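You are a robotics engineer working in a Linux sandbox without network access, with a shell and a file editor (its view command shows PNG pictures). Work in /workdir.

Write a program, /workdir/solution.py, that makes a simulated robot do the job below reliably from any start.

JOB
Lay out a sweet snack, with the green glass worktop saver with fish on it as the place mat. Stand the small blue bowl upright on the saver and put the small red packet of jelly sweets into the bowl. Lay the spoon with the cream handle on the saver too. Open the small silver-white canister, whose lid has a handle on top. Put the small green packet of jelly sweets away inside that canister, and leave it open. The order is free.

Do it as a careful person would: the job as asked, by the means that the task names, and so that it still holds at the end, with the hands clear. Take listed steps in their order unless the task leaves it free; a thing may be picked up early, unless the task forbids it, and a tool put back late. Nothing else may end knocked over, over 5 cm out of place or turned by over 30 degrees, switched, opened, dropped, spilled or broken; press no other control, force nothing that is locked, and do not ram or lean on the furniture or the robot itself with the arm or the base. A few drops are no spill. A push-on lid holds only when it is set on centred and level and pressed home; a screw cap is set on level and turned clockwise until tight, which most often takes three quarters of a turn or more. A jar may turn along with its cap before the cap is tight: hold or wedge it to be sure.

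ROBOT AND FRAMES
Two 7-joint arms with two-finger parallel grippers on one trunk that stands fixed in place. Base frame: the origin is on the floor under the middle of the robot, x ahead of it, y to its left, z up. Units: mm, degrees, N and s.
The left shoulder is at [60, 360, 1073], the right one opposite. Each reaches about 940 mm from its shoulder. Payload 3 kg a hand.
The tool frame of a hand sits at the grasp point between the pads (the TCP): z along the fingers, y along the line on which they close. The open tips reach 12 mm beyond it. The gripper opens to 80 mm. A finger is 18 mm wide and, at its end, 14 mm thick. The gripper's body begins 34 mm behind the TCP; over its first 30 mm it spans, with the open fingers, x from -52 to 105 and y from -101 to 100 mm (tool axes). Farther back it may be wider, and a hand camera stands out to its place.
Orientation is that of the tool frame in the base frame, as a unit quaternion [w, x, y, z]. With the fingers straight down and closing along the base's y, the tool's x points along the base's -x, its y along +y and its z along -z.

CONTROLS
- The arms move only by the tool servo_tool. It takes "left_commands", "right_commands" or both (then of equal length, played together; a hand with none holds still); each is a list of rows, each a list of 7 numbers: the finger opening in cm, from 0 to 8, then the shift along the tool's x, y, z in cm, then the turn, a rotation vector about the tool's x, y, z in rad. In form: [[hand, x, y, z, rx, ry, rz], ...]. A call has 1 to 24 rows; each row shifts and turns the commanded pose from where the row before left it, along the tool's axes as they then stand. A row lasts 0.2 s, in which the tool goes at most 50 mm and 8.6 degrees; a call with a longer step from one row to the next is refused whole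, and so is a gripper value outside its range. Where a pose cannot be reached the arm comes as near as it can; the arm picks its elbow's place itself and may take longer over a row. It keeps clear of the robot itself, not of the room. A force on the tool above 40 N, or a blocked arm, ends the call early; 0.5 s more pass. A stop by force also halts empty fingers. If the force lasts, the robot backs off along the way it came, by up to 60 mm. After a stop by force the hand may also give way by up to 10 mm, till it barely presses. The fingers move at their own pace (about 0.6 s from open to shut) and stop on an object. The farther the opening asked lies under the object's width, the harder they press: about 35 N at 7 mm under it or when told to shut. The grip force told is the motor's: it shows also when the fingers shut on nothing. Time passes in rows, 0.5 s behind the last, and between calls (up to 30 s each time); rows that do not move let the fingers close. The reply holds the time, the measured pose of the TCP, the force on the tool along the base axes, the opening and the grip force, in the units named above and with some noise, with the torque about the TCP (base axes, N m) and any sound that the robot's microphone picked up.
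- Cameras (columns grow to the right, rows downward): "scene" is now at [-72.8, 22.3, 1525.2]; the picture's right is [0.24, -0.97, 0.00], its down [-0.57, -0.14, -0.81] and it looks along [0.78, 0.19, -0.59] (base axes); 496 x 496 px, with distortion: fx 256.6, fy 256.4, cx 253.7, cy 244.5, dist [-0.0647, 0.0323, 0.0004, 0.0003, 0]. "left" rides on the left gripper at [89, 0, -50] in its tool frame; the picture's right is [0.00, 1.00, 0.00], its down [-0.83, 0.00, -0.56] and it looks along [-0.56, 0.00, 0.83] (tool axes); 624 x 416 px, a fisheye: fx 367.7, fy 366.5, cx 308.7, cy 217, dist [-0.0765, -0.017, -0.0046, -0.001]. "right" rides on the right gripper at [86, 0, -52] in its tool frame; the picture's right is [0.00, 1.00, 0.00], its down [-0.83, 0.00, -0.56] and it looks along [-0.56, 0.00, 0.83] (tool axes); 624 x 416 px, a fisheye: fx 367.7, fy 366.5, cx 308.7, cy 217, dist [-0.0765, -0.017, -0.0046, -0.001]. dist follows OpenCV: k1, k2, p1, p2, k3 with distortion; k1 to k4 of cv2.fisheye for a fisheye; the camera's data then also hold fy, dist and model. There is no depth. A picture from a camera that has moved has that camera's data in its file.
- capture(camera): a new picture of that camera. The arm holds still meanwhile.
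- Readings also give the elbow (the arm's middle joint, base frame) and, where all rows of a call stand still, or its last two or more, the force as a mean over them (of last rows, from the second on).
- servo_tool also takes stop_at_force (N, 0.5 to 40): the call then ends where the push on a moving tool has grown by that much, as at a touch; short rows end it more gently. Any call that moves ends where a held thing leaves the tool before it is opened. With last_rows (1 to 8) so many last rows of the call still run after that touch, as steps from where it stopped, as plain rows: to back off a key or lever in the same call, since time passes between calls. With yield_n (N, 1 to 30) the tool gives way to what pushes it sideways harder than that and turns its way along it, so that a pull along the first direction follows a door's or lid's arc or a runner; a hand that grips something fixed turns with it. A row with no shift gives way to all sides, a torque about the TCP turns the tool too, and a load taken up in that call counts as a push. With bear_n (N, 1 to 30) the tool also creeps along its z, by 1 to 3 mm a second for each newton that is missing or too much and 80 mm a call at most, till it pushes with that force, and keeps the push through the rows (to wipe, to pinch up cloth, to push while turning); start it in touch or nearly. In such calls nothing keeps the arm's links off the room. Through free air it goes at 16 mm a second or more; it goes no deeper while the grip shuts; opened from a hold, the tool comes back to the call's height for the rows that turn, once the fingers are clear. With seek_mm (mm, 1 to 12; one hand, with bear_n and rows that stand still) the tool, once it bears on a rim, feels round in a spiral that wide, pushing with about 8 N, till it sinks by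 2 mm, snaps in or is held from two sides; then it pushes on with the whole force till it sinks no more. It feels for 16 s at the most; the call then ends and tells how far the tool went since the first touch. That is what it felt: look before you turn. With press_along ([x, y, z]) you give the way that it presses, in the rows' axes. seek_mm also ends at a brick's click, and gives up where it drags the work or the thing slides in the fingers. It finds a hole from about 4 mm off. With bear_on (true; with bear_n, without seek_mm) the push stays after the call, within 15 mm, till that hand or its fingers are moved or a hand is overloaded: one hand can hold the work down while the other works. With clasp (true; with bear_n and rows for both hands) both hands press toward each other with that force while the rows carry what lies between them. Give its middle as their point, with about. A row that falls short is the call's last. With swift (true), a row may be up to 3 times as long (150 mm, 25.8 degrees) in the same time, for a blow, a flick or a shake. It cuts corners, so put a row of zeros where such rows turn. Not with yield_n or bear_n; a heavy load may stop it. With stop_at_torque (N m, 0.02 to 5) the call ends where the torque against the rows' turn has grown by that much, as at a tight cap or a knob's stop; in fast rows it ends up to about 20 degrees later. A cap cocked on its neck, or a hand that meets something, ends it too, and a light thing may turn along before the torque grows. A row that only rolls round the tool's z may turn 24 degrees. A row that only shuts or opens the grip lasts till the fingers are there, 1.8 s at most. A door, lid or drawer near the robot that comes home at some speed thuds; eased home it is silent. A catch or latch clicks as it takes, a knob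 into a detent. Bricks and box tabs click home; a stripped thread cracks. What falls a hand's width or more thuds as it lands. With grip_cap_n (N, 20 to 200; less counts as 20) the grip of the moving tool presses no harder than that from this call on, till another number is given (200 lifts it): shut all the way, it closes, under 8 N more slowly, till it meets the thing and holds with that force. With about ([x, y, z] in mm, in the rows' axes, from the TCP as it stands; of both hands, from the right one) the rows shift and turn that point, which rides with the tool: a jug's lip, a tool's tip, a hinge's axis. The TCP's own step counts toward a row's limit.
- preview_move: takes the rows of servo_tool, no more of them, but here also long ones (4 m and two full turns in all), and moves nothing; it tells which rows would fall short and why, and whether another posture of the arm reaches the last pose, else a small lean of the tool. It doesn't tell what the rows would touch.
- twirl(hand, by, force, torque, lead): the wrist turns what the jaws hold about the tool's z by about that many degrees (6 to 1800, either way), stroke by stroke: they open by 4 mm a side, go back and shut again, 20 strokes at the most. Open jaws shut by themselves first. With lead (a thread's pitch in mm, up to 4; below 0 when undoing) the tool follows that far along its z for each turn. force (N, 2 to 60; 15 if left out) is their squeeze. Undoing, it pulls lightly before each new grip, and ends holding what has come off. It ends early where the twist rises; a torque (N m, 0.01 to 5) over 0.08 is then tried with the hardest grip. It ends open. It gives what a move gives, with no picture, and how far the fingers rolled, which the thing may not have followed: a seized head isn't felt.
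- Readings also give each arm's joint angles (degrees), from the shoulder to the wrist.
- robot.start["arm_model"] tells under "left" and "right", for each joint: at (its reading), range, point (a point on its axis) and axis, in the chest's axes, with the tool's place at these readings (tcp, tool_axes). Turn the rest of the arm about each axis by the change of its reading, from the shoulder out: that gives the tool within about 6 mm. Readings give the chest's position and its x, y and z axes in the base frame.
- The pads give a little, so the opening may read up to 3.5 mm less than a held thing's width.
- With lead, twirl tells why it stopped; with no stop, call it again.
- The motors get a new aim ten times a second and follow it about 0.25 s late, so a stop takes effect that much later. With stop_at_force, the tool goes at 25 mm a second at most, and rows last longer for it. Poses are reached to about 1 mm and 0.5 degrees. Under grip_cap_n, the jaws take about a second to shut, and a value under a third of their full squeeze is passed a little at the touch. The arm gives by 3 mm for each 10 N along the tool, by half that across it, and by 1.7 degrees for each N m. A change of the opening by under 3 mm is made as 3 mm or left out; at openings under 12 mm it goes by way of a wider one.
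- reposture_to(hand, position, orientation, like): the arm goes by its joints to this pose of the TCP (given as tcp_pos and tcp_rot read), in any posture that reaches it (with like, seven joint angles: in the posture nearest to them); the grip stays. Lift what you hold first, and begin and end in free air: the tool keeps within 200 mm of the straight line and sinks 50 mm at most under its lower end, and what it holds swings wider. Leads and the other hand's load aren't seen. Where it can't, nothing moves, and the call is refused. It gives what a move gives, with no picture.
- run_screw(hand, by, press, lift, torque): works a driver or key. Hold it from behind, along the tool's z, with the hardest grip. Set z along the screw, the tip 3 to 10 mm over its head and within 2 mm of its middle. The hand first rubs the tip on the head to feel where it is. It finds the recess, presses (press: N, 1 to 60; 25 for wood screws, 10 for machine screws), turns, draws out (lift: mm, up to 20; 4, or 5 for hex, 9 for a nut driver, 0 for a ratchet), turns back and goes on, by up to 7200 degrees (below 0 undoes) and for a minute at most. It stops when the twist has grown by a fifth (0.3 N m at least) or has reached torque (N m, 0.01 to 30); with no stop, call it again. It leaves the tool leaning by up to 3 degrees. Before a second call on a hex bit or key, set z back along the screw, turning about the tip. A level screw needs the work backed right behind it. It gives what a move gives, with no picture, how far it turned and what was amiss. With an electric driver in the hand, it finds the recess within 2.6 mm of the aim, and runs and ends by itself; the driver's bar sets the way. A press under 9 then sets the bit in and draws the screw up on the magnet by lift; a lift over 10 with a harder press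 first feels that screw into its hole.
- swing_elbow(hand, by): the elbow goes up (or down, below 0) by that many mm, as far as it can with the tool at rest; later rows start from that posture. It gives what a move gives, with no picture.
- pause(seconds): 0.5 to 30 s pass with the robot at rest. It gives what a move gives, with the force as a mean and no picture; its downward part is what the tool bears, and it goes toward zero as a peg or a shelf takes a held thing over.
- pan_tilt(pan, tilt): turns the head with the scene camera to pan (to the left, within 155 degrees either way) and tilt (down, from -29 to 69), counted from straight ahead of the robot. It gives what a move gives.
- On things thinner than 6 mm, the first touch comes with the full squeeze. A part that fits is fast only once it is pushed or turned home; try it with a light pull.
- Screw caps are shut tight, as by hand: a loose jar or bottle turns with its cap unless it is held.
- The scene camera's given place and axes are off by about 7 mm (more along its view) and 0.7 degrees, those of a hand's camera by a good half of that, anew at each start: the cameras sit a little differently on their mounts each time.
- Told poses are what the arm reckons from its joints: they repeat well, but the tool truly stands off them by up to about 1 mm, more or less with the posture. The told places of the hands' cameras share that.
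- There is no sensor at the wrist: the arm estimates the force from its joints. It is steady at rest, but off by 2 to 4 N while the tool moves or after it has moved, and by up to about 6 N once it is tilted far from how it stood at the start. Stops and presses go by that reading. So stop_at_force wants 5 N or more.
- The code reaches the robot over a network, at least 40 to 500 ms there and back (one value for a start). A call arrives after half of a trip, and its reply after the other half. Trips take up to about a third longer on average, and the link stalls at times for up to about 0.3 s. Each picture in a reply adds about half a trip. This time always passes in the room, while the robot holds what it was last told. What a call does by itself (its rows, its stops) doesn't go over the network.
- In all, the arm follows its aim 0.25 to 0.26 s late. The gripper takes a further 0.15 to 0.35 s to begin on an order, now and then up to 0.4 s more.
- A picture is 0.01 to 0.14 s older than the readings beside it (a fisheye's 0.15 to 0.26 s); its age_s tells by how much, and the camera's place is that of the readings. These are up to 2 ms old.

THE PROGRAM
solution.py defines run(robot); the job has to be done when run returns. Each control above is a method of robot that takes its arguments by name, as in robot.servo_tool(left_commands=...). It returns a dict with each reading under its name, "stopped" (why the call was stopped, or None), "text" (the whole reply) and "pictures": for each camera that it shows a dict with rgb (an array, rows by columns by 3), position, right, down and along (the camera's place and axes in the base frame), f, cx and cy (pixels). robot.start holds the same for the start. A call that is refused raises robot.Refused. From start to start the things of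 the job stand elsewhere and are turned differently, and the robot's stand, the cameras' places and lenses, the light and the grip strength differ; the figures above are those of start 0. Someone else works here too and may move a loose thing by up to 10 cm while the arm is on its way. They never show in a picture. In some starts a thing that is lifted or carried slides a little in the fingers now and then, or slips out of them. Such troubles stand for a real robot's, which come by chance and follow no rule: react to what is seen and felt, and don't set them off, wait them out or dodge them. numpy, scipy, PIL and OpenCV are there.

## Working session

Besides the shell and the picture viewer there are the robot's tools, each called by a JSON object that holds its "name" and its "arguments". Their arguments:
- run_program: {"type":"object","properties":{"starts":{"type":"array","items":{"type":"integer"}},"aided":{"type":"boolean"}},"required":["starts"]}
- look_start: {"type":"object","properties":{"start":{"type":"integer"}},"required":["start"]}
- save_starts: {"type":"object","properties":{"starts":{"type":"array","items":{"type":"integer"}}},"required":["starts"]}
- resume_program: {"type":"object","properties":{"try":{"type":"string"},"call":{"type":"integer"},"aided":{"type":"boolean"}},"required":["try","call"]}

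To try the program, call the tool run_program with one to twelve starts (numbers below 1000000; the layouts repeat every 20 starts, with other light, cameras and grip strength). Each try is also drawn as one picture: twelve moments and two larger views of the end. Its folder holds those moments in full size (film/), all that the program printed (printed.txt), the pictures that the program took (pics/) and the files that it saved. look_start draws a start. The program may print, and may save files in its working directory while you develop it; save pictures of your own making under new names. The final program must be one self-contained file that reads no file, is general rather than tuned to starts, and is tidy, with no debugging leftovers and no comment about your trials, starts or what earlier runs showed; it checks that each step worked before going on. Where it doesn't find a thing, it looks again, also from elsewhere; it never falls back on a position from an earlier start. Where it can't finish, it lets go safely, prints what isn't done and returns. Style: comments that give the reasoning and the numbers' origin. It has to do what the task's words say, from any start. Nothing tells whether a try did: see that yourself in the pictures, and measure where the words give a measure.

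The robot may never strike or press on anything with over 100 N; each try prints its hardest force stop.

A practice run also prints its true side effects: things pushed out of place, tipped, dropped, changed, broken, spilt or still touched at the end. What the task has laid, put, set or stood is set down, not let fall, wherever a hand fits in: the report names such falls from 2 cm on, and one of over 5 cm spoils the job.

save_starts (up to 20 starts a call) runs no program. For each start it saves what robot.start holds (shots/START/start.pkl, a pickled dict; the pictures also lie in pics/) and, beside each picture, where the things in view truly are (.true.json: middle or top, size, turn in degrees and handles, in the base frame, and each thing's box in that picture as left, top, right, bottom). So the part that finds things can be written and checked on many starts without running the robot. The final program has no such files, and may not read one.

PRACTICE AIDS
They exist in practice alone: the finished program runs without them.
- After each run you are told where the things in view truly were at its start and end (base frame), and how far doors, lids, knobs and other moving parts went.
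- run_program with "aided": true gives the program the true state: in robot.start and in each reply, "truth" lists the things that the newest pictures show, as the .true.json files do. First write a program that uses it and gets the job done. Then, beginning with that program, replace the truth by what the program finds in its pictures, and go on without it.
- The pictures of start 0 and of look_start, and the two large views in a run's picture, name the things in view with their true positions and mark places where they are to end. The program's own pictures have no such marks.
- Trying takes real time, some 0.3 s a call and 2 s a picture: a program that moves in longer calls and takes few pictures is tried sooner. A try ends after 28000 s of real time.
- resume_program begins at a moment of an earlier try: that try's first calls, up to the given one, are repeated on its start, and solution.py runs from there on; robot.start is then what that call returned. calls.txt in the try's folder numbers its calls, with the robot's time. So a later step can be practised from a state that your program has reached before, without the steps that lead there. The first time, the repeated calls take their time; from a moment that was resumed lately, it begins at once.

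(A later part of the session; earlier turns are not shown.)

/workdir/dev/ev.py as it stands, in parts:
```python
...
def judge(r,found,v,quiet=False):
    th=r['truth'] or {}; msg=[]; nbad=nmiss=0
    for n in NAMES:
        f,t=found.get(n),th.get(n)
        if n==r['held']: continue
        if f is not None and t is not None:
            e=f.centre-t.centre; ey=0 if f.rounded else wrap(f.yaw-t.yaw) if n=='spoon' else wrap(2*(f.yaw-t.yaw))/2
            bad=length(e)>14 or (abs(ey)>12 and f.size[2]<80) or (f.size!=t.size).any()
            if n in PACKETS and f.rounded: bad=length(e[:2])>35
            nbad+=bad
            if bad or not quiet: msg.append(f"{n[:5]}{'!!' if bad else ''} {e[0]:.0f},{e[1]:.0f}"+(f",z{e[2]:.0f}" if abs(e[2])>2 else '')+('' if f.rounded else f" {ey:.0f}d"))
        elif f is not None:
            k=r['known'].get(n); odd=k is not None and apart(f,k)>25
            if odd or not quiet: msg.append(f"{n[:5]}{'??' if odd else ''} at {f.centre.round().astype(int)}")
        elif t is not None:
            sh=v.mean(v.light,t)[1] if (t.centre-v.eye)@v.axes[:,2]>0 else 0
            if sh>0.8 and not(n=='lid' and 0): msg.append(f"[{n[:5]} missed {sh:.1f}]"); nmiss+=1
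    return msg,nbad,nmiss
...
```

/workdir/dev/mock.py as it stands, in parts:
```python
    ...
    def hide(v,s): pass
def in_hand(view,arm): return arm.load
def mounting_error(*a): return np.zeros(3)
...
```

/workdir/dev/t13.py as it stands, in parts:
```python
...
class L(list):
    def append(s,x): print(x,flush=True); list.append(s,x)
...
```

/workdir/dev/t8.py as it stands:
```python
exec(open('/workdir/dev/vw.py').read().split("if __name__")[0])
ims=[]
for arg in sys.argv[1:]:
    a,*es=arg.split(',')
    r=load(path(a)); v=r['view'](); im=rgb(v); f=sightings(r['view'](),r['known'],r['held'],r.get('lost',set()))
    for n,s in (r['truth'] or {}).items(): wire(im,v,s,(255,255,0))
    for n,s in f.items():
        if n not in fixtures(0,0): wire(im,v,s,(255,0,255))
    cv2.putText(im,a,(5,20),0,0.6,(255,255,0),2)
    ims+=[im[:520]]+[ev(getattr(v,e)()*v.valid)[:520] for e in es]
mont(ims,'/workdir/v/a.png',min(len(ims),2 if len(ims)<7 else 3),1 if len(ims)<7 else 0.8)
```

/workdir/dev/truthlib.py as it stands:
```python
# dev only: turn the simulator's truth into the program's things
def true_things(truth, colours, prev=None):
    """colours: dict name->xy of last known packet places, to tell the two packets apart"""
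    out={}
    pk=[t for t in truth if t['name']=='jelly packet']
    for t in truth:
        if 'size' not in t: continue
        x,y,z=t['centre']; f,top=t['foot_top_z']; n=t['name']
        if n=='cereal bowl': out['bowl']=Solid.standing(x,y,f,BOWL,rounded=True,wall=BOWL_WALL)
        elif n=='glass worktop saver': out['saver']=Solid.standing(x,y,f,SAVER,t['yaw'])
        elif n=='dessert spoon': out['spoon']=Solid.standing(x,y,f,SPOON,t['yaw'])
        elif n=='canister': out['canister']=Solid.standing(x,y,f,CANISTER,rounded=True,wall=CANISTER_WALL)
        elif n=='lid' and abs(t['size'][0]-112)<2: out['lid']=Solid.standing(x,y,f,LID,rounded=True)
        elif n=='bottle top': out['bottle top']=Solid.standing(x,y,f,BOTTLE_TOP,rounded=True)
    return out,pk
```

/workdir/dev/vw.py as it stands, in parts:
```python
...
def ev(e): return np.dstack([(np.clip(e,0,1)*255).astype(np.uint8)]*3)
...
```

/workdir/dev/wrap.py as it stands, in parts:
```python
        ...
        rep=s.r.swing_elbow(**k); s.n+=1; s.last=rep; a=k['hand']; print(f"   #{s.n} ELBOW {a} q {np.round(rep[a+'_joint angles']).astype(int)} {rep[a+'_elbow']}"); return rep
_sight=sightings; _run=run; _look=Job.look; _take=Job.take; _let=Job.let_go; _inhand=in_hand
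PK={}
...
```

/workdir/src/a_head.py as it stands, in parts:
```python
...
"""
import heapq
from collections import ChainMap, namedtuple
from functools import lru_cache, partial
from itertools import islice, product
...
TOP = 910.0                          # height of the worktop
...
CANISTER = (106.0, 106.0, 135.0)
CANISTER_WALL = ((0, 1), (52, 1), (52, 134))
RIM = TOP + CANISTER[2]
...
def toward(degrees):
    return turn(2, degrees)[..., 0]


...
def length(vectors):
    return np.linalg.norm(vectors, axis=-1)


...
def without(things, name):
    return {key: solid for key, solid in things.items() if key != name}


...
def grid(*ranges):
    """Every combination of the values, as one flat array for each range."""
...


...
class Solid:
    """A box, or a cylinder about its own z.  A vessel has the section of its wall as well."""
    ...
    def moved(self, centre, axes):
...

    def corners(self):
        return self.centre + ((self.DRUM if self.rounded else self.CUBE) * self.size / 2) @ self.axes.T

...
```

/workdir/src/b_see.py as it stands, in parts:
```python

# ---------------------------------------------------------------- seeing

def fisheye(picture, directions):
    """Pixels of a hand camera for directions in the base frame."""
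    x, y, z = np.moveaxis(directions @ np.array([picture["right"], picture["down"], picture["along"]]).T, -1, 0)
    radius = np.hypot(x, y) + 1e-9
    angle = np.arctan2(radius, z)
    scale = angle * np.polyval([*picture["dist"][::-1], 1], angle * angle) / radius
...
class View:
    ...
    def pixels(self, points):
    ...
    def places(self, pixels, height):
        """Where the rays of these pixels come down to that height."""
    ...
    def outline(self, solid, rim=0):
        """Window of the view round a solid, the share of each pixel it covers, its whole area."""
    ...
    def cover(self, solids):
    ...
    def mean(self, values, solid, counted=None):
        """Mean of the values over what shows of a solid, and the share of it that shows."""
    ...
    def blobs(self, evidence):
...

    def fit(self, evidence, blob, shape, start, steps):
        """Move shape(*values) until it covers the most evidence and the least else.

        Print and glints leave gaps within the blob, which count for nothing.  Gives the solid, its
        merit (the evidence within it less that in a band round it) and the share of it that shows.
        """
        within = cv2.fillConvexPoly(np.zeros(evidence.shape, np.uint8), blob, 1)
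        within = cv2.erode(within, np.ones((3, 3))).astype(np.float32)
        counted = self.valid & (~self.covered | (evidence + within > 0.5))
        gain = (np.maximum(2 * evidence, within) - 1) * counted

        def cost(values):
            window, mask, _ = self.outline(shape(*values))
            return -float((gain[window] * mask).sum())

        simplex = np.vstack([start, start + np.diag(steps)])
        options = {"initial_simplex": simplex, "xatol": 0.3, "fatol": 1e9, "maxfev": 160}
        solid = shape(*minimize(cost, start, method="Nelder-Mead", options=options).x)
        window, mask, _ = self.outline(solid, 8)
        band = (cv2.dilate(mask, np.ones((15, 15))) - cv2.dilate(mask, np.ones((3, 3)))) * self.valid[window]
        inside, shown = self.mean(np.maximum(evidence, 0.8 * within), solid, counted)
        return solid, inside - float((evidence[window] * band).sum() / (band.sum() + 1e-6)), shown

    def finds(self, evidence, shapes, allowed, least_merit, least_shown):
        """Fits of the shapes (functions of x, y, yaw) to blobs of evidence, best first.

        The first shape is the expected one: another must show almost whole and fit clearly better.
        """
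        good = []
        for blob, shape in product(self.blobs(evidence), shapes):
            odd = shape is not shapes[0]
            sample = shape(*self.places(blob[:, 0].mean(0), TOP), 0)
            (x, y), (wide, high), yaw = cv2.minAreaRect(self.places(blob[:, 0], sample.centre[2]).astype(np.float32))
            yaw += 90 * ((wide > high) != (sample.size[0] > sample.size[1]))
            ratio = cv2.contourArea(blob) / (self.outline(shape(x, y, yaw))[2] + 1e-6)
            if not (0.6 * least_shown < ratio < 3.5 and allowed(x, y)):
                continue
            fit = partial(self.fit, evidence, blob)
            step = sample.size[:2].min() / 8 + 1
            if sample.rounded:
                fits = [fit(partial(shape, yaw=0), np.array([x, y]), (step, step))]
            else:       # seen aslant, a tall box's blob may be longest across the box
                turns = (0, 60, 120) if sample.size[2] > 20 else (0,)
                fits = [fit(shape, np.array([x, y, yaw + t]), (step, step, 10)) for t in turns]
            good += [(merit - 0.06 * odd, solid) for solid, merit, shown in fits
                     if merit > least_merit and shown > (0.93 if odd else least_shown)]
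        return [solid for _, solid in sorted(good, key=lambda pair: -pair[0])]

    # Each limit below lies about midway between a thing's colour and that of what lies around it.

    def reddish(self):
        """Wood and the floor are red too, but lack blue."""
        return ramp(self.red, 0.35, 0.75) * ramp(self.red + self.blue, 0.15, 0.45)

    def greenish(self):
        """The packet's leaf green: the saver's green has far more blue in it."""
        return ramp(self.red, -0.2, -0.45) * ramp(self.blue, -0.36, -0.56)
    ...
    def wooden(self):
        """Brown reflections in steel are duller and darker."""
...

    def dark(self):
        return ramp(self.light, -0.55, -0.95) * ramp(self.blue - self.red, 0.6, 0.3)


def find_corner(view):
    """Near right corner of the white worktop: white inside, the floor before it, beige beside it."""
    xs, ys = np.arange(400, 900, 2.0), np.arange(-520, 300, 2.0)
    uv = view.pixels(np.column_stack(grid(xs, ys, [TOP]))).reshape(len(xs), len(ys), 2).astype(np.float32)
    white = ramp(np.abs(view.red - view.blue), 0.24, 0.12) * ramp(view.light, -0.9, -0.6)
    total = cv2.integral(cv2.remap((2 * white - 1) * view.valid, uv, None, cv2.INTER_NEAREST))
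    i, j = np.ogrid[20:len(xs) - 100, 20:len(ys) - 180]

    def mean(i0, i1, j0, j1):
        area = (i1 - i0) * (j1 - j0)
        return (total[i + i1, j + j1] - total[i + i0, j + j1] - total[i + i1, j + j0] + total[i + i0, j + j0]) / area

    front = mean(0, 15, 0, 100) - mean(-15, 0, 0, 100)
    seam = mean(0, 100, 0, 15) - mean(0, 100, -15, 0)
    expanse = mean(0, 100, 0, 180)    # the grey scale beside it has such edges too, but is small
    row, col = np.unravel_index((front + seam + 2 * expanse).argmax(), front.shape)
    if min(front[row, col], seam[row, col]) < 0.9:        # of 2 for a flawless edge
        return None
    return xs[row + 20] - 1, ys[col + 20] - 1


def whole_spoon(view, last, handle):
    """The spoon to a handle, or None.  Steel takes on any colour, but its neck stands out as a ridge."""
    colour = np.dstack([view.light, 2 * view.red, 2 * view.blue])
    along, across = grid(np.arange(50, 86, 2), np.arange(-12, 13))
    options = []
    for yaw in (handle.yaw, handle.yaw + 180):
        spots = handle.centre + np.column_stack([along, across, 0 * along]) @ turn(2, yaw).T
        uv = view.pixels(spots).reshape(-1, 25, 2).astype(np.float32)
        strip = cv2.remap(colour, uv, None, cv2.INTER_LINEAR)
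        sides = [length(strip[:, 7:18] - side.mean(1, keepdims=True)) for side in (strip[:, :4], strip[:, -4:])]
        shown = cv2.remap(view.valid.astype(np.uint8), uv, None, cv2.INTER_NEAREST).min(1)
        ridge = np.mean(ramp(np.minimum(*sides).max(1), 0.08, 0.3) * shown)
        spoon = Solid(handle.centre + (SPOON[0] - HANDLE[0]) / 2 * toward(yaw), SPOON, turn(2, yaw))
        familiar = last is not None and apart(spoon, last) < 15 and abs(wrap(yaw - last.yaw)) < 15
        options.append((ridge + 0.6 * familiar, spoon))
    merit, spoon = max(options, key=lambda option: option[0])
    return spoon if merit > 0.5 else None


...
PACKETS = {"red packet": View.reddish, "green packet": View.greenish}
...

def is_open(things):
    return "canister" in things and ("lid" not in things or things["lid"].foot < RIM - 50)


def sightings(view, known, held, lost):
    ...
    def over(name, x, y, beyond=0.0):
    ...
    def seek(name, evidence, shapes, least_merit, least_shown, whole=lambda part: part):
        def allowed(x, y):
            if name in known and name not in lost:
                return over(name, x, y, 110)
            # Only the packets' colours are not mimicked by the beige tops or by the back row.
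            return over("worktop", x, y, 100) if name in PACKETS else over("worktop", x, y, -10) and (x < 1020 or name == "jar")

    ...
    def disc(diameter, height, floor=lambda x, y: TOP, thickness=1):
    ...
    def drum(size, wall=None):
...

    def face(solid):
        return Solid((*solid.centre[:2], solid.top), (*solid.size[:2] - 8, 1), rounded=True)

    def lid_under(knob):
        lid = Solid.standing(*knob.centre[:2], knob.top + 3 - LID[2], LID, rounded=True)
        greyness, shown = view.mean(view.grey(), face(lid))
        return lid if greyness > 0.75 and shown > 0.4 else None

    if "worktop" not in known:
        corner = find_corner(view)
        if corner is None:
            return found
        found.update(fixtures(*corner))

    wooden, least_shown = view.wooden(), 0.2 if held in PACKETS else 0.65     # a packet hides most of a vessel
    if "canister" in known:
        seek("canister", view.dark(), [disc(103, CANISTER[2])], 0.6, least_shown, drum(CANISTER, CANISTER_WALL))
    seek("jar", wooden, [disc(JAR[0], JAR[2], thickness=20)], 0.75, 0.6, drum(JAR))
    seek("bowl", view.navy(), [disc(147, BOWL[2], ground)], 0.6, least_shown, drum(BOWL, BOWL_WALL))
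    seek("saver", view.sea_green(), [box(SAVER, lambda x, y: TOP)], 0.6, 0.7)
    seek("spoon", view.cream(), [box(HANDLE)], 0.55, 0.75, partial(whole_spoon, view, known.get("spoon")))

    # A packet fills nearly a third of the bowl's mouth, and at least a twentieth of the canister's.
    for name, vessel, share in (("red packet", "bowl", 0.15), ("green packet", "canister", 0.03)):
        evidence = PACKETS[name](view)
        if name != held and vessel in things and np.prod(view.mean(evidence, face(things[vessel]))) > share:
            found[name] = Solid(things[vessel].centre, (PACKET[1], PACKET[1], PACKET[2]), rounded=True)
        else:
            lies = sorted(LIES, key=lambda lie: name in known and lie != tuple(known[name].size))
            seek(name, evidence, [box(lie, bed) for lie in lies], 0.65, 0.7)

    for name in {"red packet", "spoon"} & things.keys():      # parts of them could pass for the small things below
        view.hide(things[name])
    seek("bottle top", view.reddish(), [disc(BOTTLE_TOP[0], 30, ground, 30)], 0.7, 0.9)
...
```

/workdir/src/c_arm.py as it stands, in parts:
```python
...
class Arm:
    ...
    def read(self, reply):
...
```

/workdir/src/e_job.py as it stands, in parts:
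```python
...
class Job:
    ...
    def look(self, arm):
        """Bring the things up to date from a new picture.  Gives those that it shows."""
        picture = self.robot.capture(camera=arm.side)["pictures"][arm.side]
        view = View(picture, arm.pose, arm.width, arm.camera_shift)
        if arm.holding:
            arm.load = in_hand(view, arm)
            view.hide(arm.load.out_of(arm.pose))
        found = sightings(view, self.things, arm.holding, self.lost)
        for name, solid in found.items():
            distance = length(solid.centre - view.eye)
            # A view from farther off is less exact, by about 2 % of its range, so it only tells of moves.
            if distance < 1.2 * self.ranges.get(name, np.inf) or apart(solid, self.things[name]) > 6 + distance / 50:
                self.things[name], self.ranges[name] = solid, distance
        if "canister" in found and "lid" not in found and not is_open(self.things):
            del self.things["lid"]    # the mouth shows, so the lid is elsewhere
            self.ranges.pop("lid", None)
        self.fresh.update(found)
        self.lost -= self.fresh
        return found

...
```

```bash
cd /workdir; python3 - <<'E'
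import re
def sub(f,a,b,n=1):
    s=open(f).read(); assert s.count(a)>=1,(f,a); open(f,'w').write(s.replace(a,b) if n==0 else s.replace(a,b,n))
H,S,A,P,J=[f'src/{x}.py' for x in('a_head','b_see','c_arm','d_plan','e_job')]
# --- head
sub(H,'import heapq\n','import heapq\nimport time\n')
sub(H,'''    def corners(self):''','''    def upper_face(self, border=0.0):
        size = (*self.size[:2] - 2 * border, 1)
        return Solid(self.centre + self.axes[:, 2] * self.size[2] / 2, size, self.axes, self.rounded)

    def corners(self):''')
# --- see
s=open(S).read()
a=s.index('    def fit(self'); b=s.index('    def finds(self')
s=s[:a]+'''    def fit(self, evidence, blob, shape, start, steps):
        """Move shape(*values) until it covers the most evidence and the least else.

        Print and glints leave gaps within the blob, which count for nothing.  Sides that are seen
        aslant mirror the worktop, so gaps there count little.  Gives the solid, its merit (the
        evidence within it less that in a band round it) and the share of it that shows.
        """
        within = cv2.fillConvexPoly(np.zeros(evidence.shape, np.uint8), blob, 1)
        within = cv2.erode(within, np.ones((3, 3))).astype(np.float32)
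        counted = self.valid & (~self.covered | (evidence + within > 0.5))
        gain = (np.maximum(2 * evidence, within) - 1) * counted
        loss = 0.85 * np.minimum(gain, 0)
        gain -= loss

        def total(values, solid):
            window, mask, _ = self.outline(solid)
            return float((values[window] * mask).sum())

        def cost(values):
            solid = shape(*values)
            return -total(gain, solid) - total(loss, solid.upper_face())

        simplex = np.vstack([start, start + np.diag(steps)])
        options = {"initial_simplex": simplex, "xatol": 0.3, "fatol": 1e9, "maxfev": 160}
        solid = shape(*minimize(cost, start, method="Nelder-Mead", options=options).x)
        window, mask, _ = self.outline(solid, 8)
        band = (cv2.dilate(mask, np.ones((15, 15))) - cv2.dilate(mask, np.ones((3, 3)))) * self.valid[window]
        filled = np.maximum(evidence, 0.8 * within)
        whole, shown = self.mean(filled, solid, counted)
        inside = 0.3 * whole + 0.7 * self.mean(filled, solid.upper_face(), counted)[0]
        return solid, inside - float((evidence[window] * band).sum() / (band.sum() + 1e-6)), shown

'''+s[b:]
a=s.index('\n    def dark(self)'); b=s.index('\n\ndef find_corner')
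s=s[:a]+s[b:]
a=s.index('def in_hand(view'); b=s.index('def is_open(')
s=s[:a]+s[b:]
s=s.replace('''def whole_spoon(''','''def find_mouth(view, last):
    """The open canister, or None: a ring of its rim's size that is dark within and light without."""
    light = np.where(view.valid & ~view.covered, view.light, np.float32("nan"))
    ring = toward(np.arange(0, 360, 7.5))
    best = np.array([*last.centre[:2], RIM])
    for span, step, across in ((160, 4, 5.0), (5, 1, 2.5)):
        spots = best + np.column_stack(grid(*2 * [np.arange(-span, span + 1, step)], [0]))
        rings = (view.pixels(spots[:, None] + (CANISTER_WALL[-1][0] + side) * ring) for side in (-across, across))
        inner, outer = (cv2.remap(light, uv.astype(np.float32), None, cv2.INTER_LINEAR, borderValue=np.nan) for uv in rings)
        edge = np.clip((outer - inner) / 0.7, -1, 1)
        # A whole ring gets 0.87 and a third of one 0.69, which will do only at the place where it was.
        merit = np.nan_to_num(edge).mean(1) / (np.isfinite(edge).mean(1) + 0.15)
        merit += 0.1 * (length(spots[:, :2] - last.centre[:2]) < 15)
        best = spots[merit.argmax()]
    return last.moved((*best[:2], last.centre[2]), last.axes) if merit.max() > 0.72 else None


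def whole_spoon(''')
s=s.replace('''            if name in known and name not in lost:
                return over(name, x, y, 110)
''','''            if name in known and name not in lost and not over(name, x, y, 110):
                return False
''')
s=s.replace('''    def face(solid):
        return Solid((*solid.centre[:2], solid.top), (*solid.size[:2] - 8, 1), rounded=True)

''','')
s=s.replace('face(lid)','lid.upper_face(4)').replace('face(things[vessel])','things[vessel].upper_face(4)')
s=s.replace('''    wooden, least_shown = view.wooden(), 0.2 if held in PACKETS else 0.65     # a packet hides most of a vessel
    if "canister" in known:
        seek("canister", view.dark(), [disc(103, CANISTER[2])], 0.6, least_shown, drum(CANISTER, CANISTER_WALL))
''','''    wooden, least_shown = view.wooden(), 0.2 if held in PACKETS else 0.65     # a packet hides most of the bowl
''')
s=s.replace('''
    # A packet fills nearly''','''    view.cover(things[name] for name in {"bowl"} & things.keys())      # it is a dark ring too
    if "canister" in known and (canister := find_mouth(view, known["canister"])):
        found["canister"] = canister

    # A packet fills nearly''')
open(S,'w').write(s)
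sub(J,'''            arm.load = in_hand(view, arm)
''','')
E
sed -i 's/; _inhand=in_hand//' dev/wrap.py; sed -i '/^def in_hand/d' dev/mock.py
python3 - <<'E'
s=open('/workdir/dev/ev.py').read()
s=s.replace("if bad or not quiet: msg","if n in PACKETS and f.size[2]>80 and (f.size==t.size).all(): ey=0\n            if bad or not quiet or (n in PACKETS and not f.rounded and length(e)>6): msg")
open('/workdir/dev/ev.py','w').write(s)
E
python3 dev/ev.py 8 103 107 114 0 -q
```

```text
008:007 z1281 : [lid missed 1.0] | [canis missed 1.0]
008:010 z1014 : green 3,6 -0d
008:022 z1279 : green 4,10 1d | [lid missed 1.0] | [canis missed 1.0]
008:025 z1042 : [spoon missed 0.9]
008:037 z1280 : red p 3,7 -0d | green -5,4 -0d
008:061 z1279 : green -6,5 0d
008:070 z998 green packet: [canis missed 0.9]
008:077 z1280 : lid!! 74,-20,z-121 | [canis missed 1.0]
008:093 z1280 : [bowl missed 1.0]
008:098 z1075 : [bottl missed 0.8]
008:111 z1280 : [bowl missed 1.0]
103:007 z1280 : green 5,9 -0d | [lid missed 0.8] | [canis missed 1.0]
103:009 z1280 : [canis missed 1.0]
103:011 z1281 : green 5,9 0d | [lid missed 0.8] | [canis missed 1.0]
103:013 z1279 : lid!! 81,-64,z-121 | [canis missed 1.0]
103:029 z1280 : green 5,7 0d | [canis missed 1.0]
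103:032 z1041 : [spoon missed 0.9]
103:044 z1280 : green!! 5,13 0d
103:059 z1280 : green!! 4,14 0d
103:068 z999 green packet: [bowl missed 0.9] | [red p missed 1.0] | [bottl missed 1.0]
103:076 z1280 : [bowl missed 1.0] | [canis missed 1.0]
103:086 z1280 : [bowl missed 1.0] | [canis missed 1.0]
103:112 z1280 : green 4,11 0d
103:114 z1282 : lid!! 81,-6,z-121 | [canis missed 1.0]
103:116 z1281 : [canis missed 1.0]
103:118 z1282 : green 4,7 0d | [lid missed 0.8] | [canis missed 1.0]
103:140 z1279 : [bowl missed 0.9] | [canis missed 0.9]
103:151 z1280 : [canis missed 1.0]
107:004 z1281 : green -1,7 0d
107:007 z1281 : [green missed 1.0]
107:025 z1280 : [lid missed 1.0] | [canis missed 1.0]
107:028 z1040 : [spoon missed 1.0]
107:040 z1280 : [green missed 0.9]
107:043 z1019 : [green missed 1.0]
107:055 z1280 : [green missed 0.8]
107:086 z1279 : [spoon missed 1.0]
107:089 z1280 : [spoon missed 1.0]
107:091 z1280 : [spoon missed 1.0] | green -1,8 -1d
107:093 z1280 : [lid missed 1.0]
107:105 z1278 : green -2,6 -0d
107:113 z998 green packet: [bowl missed 1.0] | [spoon missed 0.9] | [red p missed 1.0]
107:149 z1210 green packet: saver!! -65,-58 90d
114:007 z1280 : [red p missed 1.0] | green 5,6 -0d | [lid missed 1.0] | [canis missed 1.0]
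114:022 z1280 : [red p missed 1.0] | [green missed 1.0] | [canis missed 0.8]
114:037 z1280 : [red p missed 1.0] | [lid missed 1.0] | [canis missed 1.0]
114:077 z1021 : [green missed 0.8]
114:111 z1153 : [spoon missed 0.8]
000:011 z1361 : green -6,1 -2d | [lid missed 1.0] | [canis missed 1.0]
000:020 z1272 : red p -11,1 1d | green -6,8 1d
000:021 z1312 : bowl!! -15,-9 | red p -8,-1 0d | green -9,1 -0d | [canis missed 0.9]
000:030 z1320 : bowl!! -13,-8
000:031 z1355 : bowl!! -6,-14 | red p -2,-7 -1d | green -0,-6 -0d | [lid missed 1.0] | [canis missed 1.0]
000:040 z1271 : green -8,1 -1d | [lid missed 1.0] | [canis missed 1.0]
000:041 z1326 : [saver missed 1.0] | [bowl missed 1.0] | [spoon missed 1.0] | [red p missed 1.0] | [green missed 1.0] | [lid missed 1.0] | [canis missed 1.0]
000:051 z1305 : [saver missed 1.0] | [bowl missed 1.0] | [spoon missed 1.0] | [red p missed 1.0] | [green missed 1.0] | [lid missed 1.0] | [canis missed 1.0]
000:060 z1271 : red p!! -2,-2 14d
000:061 z1364 : bowl!! -8,-12
000:070 z1280 : green -8,-0 3d | [lid missed 1.0] | [canis missed 1.0]
000:080 z1268 : [lid missed 0.9] | [canis missed 1.0]
000:090 z1282 : red p -7,3 0d | green -3,6 -0d | [canis missed 0.9]
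000:091 z1297 : red p -6,-0 1d | [canis missed 0.9]
000:100 z1257 : [green missed 1.0]
000:101 z1364 : red p -6,1 -0d | green -11,0 2d | [lid missed 1.0] | [canis missed 1.0]
000:110 z1356 : [canis missed 1.0]
000:111 z1278 : green -6,3 0d | [canis missed 0.9]
000:121 z1286 : green -8,1 -0d
000:130 z1292 : red p -5,6 0d | [lid missed 1.0] | [canis missed 1.0]
000:131 z1257 : [bowl missed 1.0] | [lid missed 0.9] | [canis missed 1.0]
000:140 z1258 : [red p missed 1.0] | green 0,7 -0d | [lid missed 1.0] | [canis missed 1.0]
000:141 z1302 : [saver missed 1.0] | [bowl missed 0.8] | [spoon missed 1.0] | [red p missed 1.0] | [green missed 1.0] | [lid missed 1.0] | [canis missed 1.0]
000:160 z1290 : red p -7,10 -0d | green -4,10 -0d
000:161 z1346 : saver!! -12,-9 1d | bowl!! -28,-23 | spoon!! -13,-8 0d | red p -14,-2 0d | green -13,-6 -0d | lid!! -15,-4 | canis!! -15,-4 | corner [-18.  -3.]
000:170 z1341 : green!! -19,4 -41d | [lid missed 1.0] | [canis missed 1.0]
000:171 z1347 : green -9,-2 1d
000:180 z1328 : red p -6,5 1d | green -3,12 0d
000:181 z1316 : bowl!! -15,-6 | red p -8,-2 1d | green -7,-0 0d | [lid missed 1.0] | [canis missed 1.0]
000:191 z1301 : green -8,0 -0d | [lid missed 0.9] | [canis missed 1.0]
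000:210 z1310 : green -6,9 1d | [lid missed 1.0] | [canis missed 1.0]
000:211 z1303 : green -10,-2 -1d | [lid missed 1.0] | [canis missed 1.0]
000:220 z1325 : red p -11,-2 -0d | green -12,3 3d | [canis missed 0.9]
000:221 z1289 : [canis missed 0.9]
000:230 z1325 : [lid missed 1.0] | [canis missed 1.0]
000:231 z1275 : bowl!! -14,-6 | red p -7,-1 0d | [lid missed 0.9] | [canis missed 1.0]
000:240 z1284 : [lid missed 1.0] | [canis missed 1.0]
000:241 z1269 : green -5,-5 0d
000:250 z1258 : green -9,7 2d
000:251 z1274 : [lid missed 1.0] | [canis missed 1.0]
000:260 z1352 : green -0,8 -1d
000:270 z1256 : [lid missed 0.9] | [canis missed 1.0]
000:280 z1305 : green -4,7 1d
000:281 z1306 : [lid missed 1.0] | [canis missed 1.0] | corner [ -6. -65.]
000:290 z1339 : [lid missed 0.9] | [canis missed 1.0]
000:291 z1322 : [canis missed 0.9]
000:300 z1356 : spoon!! 20,-6 0d | red p 4,-9 0d
000:310 z1342 : red p -4,-4 0d | green -7,-5 0d
000:311 z1352 : green -6,-2 -1d | [lid missed 1.0] | [canis missed 1.0]
000:320 z1317 : green -11,6 4d
000:321 z1348 : [saver missed 1.0] | [bowl missed 1.0] | [spoon missed 1.0] | [red p missed 1.0] | [green missed 1.0] | [lid missed 1.0] | [canis missed 1.0]
000:330 z1348 : [lid missed 0.9] | [canis missed 1.0]
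000:331 z1273 : bowl!! -12,-18 | red p -7,-7 -1d | green -7,-1 -1d | [canis missed 0.9]
000:340 z1318 : red p!! -23,-7 -46d | green -6,4 0d | [canis missed 0.8]
000:341 z1270 : red p -7,1 -0d | green -6,1 -1d
000:350 z1312 : [canis missed 0.8]
000:351 z1286 : green -6,-2 1d | [canis missed 0.8]
000:360 z1315 : [lid missed 1.0] | [canis missed 1.0]
000:361 z1293 : red p -8,-2 1d | green -9,-4 -1d | corner [-12.  -1.]
000:370 z1354 : green -6,4 -3d | [lid missed 1.0] | [canis missed 1.0]
000:371 z1311 : bowl!! -18,-5 | red p -6,1 2d | green -13,5 2d
000:380 z1332 : [canis missed 0.9]
000:381 z1268 : bowl!! -12,-12 | red p -6,-4 1d | [canis missed 0.9]
000:390 z1271 : green -5,12 1d
views 202 bad 24 missed 152
```

```bash
cd /workdir; python3 dev/t8.py 107:149,sea_green 107:124 107:142 103:78 103:88
```

```text
(no output)
```

View /workdir/v/a.png

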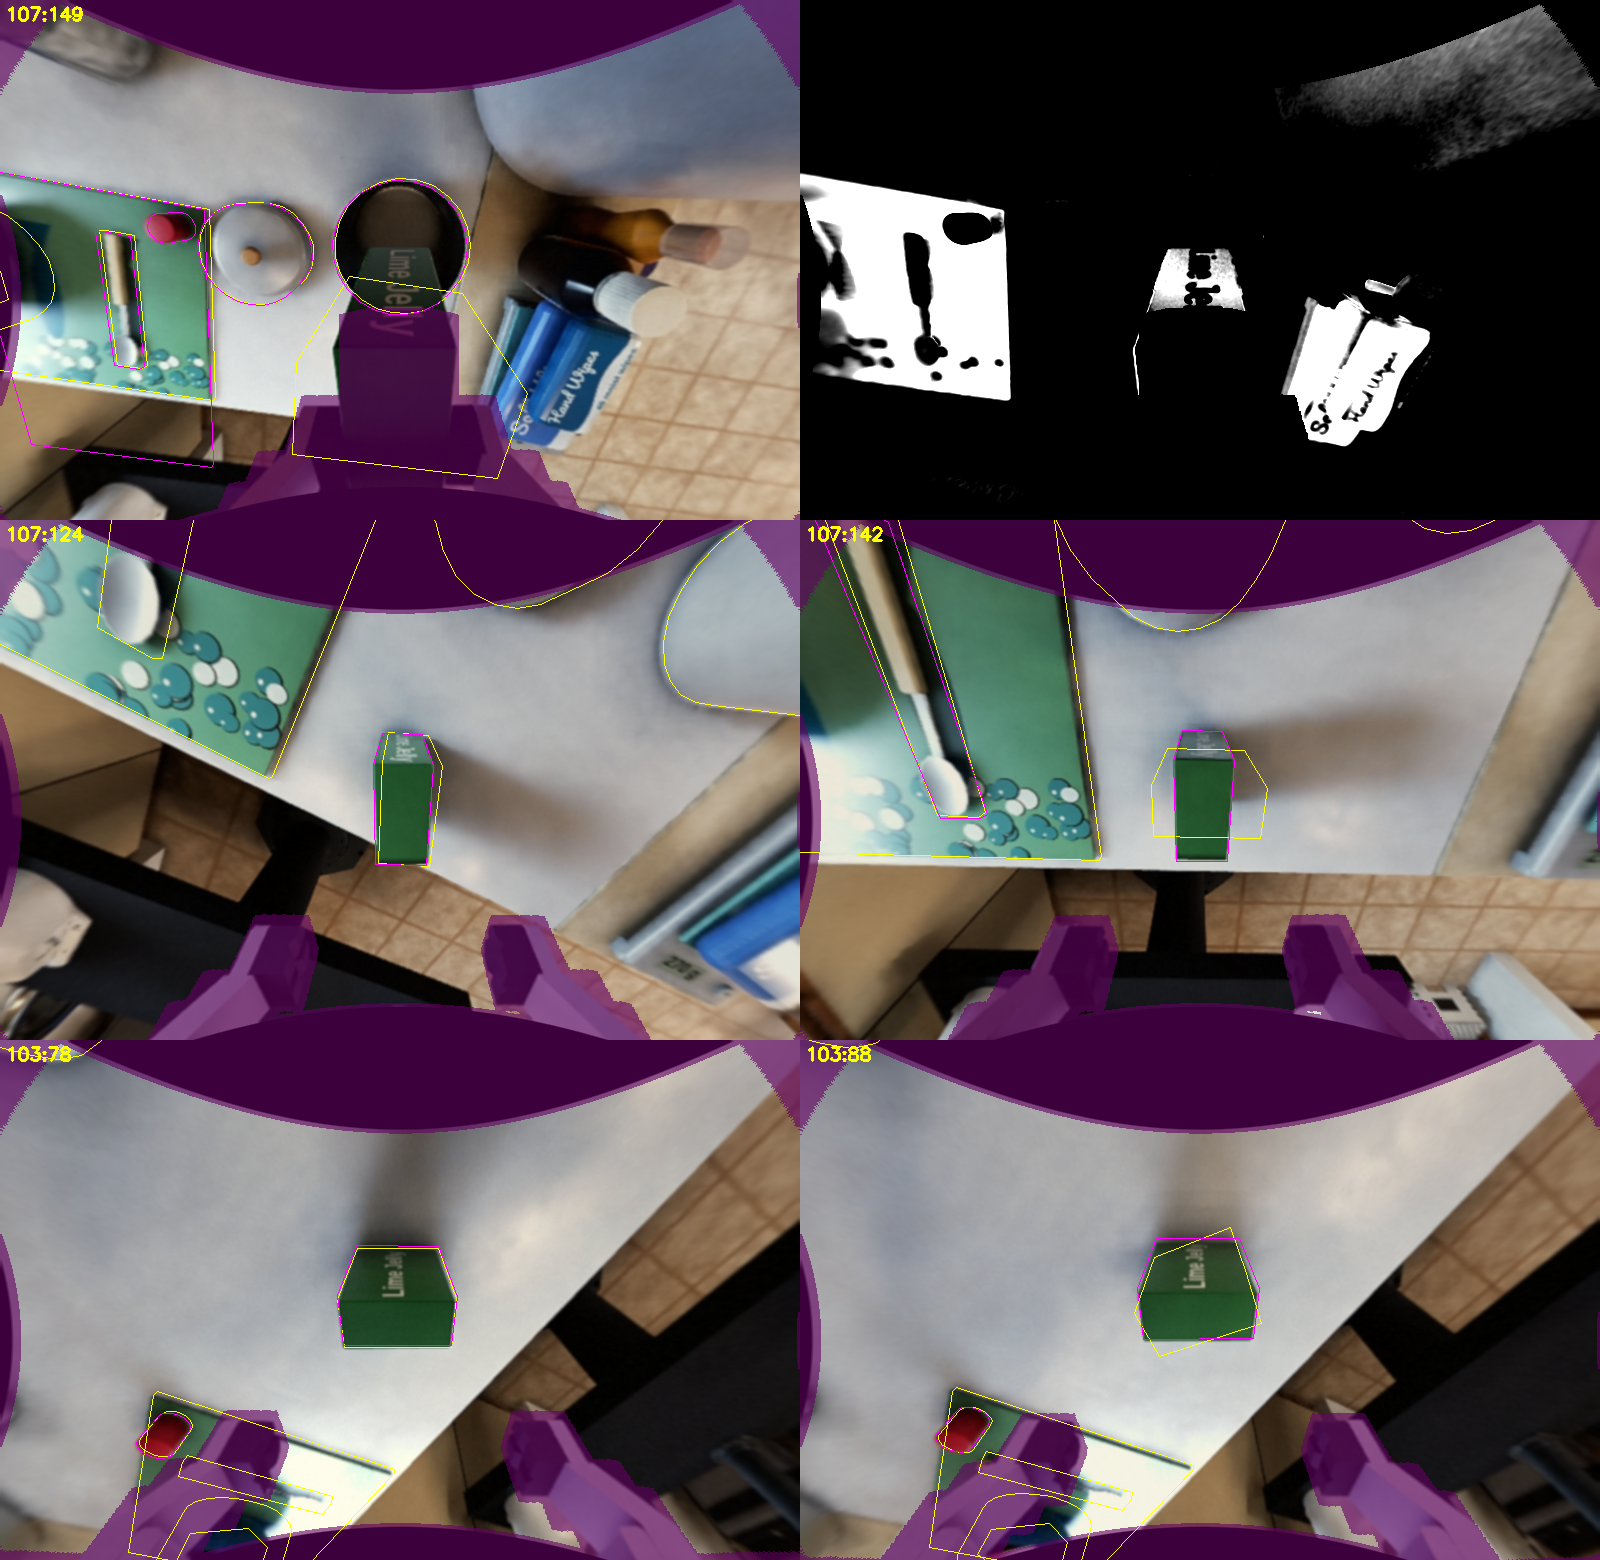

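```bash
cd /workdir; python3 - <<'E'
def sub(f,a,b,n=1):
    s=open(f).read(); assert s.count(a)>=1,(f,a); open(f,'w').write(s.replace(a,b) if n==0 else s.replace(a,b,n))
def between(f,a,b,new):
    s=open(f).read(); i=s.index(a); j=s.index(b,i); open(f,'w').write(s[:i]+new+s[j:])
H,S,A,P,J=[f'src/{x}.py' for x in('a_head','b_see','c_arm','d_plan','e_job')]
sub(S,'''# ---------------------------------------------------------------- seeing
''','''# ---------------------------------------------------------------- seeing

# The gain of a fit is the evidence that it explains, in pixels.  Its merit is the mean evidence
# within it less that in a band round it.  `shown` is the share of it that is in view.
Fit = namedtuple("Fit", "solid gain merit shown")

''')
sub(S,'''gaps there count little.  Gives the solid, its merit (the
        evidence within it less that in a band round it) and the share of it that shows.
''','''gaps there count little.
''')
sub(S,'''        solid = shape(*minimize(cost, start, method="Nelder-Mead", options=options).x)
''','''        best = minimize(cost, start, method="Nelder-Mead", options=options)
        solid = shape(*best.x)
''')
sub(S,'''        return solid, inside - float((evidence[window] * band).sum() / (band.sum() + 1e-6)), shown
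''','''        return Fit(solid, -best.fun, inside - float((evidence[window] * band).sum() / (band.sum() + 1e-6)), shown)
''')
between(S,'    def finds(self','    # Each limit below','''    def fits(self, evidence, blob, shape, allowed, least_shown):
        """Fits of a shape, which is a function of x, y and yaw, to a blob of about its size."""
        sample = shape(*self.places(blob[:, 0].mean(0), TOP), 0)
        (x, y), _, yaw = cv2.minAreaRect(self.places(blob[:, 0], sample.centre[2]).astype(np.float32))
        ratio = cv2.contourArea(blob) / (self.outline(shape(x, y, yaw))[2] + 1e-6)
        if not (0.5 * least_shown < ratio < 3.5 and allowed(x, y)):
            return []
        step = sample.size[:2].min() / 8 + 1
        if sample.rounded:
            return [self.fit(evidence, blob, partial(shape, yaw=0), np.array([x, y]), (step, step))]
        turns = (0, 45, 90, 135) if sample.size[2] > 20 else (0, 90)      # a tall box's blob hardly tells its turn
        return [self.fit(evidence, blob, shape, np.array([x, y, yaw + t]), (step, step, 10)) for t in turns]

    def finds(self, evidence, shapes, allowed, least_merit, least_shown):
        """The shapes that explain blobs of evidence, best first.

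        The first shape is the expected one: another must show almost whole and fit clearly better.
        """
        good = []
        for blob in self.blobs(evidence):
            expected, *others = (self.fits(evidence, blob, shape, allowed, least_shown) for shape in shapes)
            odd = [fit._replace(gain=0.95 * fit.gain) for fit in sum(others, []) if fit.shown > 0.93]
            best = max(expected + odd, key=lambda fit: fit.gain, default=None)
            if best and best.merit > least_merit and best.shown > least_shown:
                good.append(best)
        return [fit.solid for fit in sorted(good, key=lambda fit: -fit.merit)]

''')
E
python3 dev/ev.py 8 103 107 114 0 -q | grep -E '!!|\?\?|views|(red p|green|spoon|saver|bowl) missed'
```

```text
008:077 z1280 : lid!! 74,-20,z-121 | [canis missed 1.0]
008:093 z1280 : [bowl missed 1.0]
008:111 z1280 : [bowl missed 1.0]
103:013 z1279 : lid!! 81,-64,z-121 | [canis missed 1.0]
103:032 z1041 : [spoon missed 0.9]
103:044 z1280 : green!! 5,13 0d
103:059 z1280 : green!! 4,14 0d
103:068 z999 green packet: [bowl missed 0.9] | [red p missed 1.0] | [bottl missed 1.0]
103:076 z1280 : [bowl missed 1.0] | [canis missed 1.0]
103:086 z1280 : [bowl missed 1.0] | [canis missed 1.0]
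103:114 z1282 : lid!! 81,-6,z-121 | [canis missed 1.0]
103:140 z1279 : [bowl missed 0.9] | [canis missed 0.9]
107:007 z1281 : [green missed 1.0]
107:028 z1040 : [spoon missed 1.0]
107:040 z1280 : [green missed 0.9]
107:043 z1019 : [green missed 1.0]
107:055 z1280 : [green missed 0.8]
107:086 z1279 : [spoon missed 1.0]
107:089 z1280 : [spoon missed 1.0]
107:091 z1280 : [spoon missed 1.0] | green -1,8 -1d
107:113 z998 green packet: [bowl missed 1.0] | [spoon missed 0.9] | [red p missed 1.0]
114:007 z1280 : [red p missed 1.0] | green 5,6 -0d | [lid missed 1.0] | [canis missed 1.0]
114:022 z1280 : [red p missed 1.0] | [green missed 1.0] | [canis missed 0.8]
114:037 z1280 : [red p missed 1.0] | [lid missed 1.0] | [canis missed 1.0]
114:077 z1021 : [green missed 0.8]
114:111 z1153 : [spoon missed 0.8]
000:021 z1312 : bowl!! -15,-9 | red p -8,-1 -0d | green -9,1 -0d | [canis missed 0.9]
000:030 z1320 : bowl!! -13,-8
000:031 z1355 : bowl!! -6,-14 | red p -2,-7 -1d | green!! -5,-8,z15 0d | [lid missed 1.0] | [canis missed 1.0]
000:041 z1326 : [saver missed 1.0] | [bowl missed 1.0] | [spoon missed 1.0] | [red p missed 1.0] | [green missed 1.0] | [lid missed 1.0] | [canis missed 1.0]
000:051 z1305 : [saver missed 1.0] | [bowl missed 1.0] | [spoon missed 1.0] | [red p missed 1.0] | [green missed 1.0] | [lid missed 1.0] | [canis missed 1.0]
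000:060 z1271 : red p!! -2,-2 14d
000:061 z1364 : bowl!! -8,-12
000:100 z1257 : [green missed 1.0]
000:131 z1257 : [bowl missed 1.0] | [lid missed 0.9] | [canis missed 1.0]
000:140 z1258 : [red p missed 1.0] | green -0,7 -0d | [lid missed 1.0] | [canis missed 1.0]
000:141 z1302 : [saver missed 1.0] | [bowl missed 0.8] | [spoon missed 1.0] | [red p missed 1.0] | [green missed 1.0] | [lid missed 1.0] | [canis missed 1.0]
000:161 z1346 : saver!! -12,-9 1d | bowl!! -28,-23 | spoon!! -13,-8 0d | red p -14,-2 0d | green -13,-6 -0d | lid!! -15,-4 | canis!! -15,-4 | corner [-18.  -3.]
000:170 z1341 : green!! -35,30,z15 -14d | [lid missed 1.0] | [canis missed 1.0]
000:181 z1316 : bowl!! -15,-6 | red p -8,-2 1d | green -7,-0 0d | [lid missed 1.0] | [canis missed 1.0]
000:231 z1275 : bowl!! -14,-6 | red p -7,-1 0d | [lid missed 0.9] | [canis missed 1.0]
000:300 z1356 : spoon!! 20,-6 0d | red p 4,-9 0d
000:321 z1348 : [saver missed 1.0] | [bowl missed 1.0] | [spoon missed 1.0] | [red p missed 1.0] | [green missed 1.0] | [lid missed 1.0] | [canis missed 1.0]
000:331 z1273 : bowl!! -12,-18 | red p -8,-7 -1d | green -7,-1 -1d | [canis missed 0.9]
000:340 z1318 : red p!! -67,30,z28 -2d | green -4,5 -0d | [canis missed 0.8]
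000:371 z1311 : bowl!! -18,-5 | red p -6,1 2d | green -13,5 2d
000:381 z1268 : bowl!! -12,-12 | red p -6,-4 1d | [canis missed 0.9]
views 202 bad 24 missed 146
```

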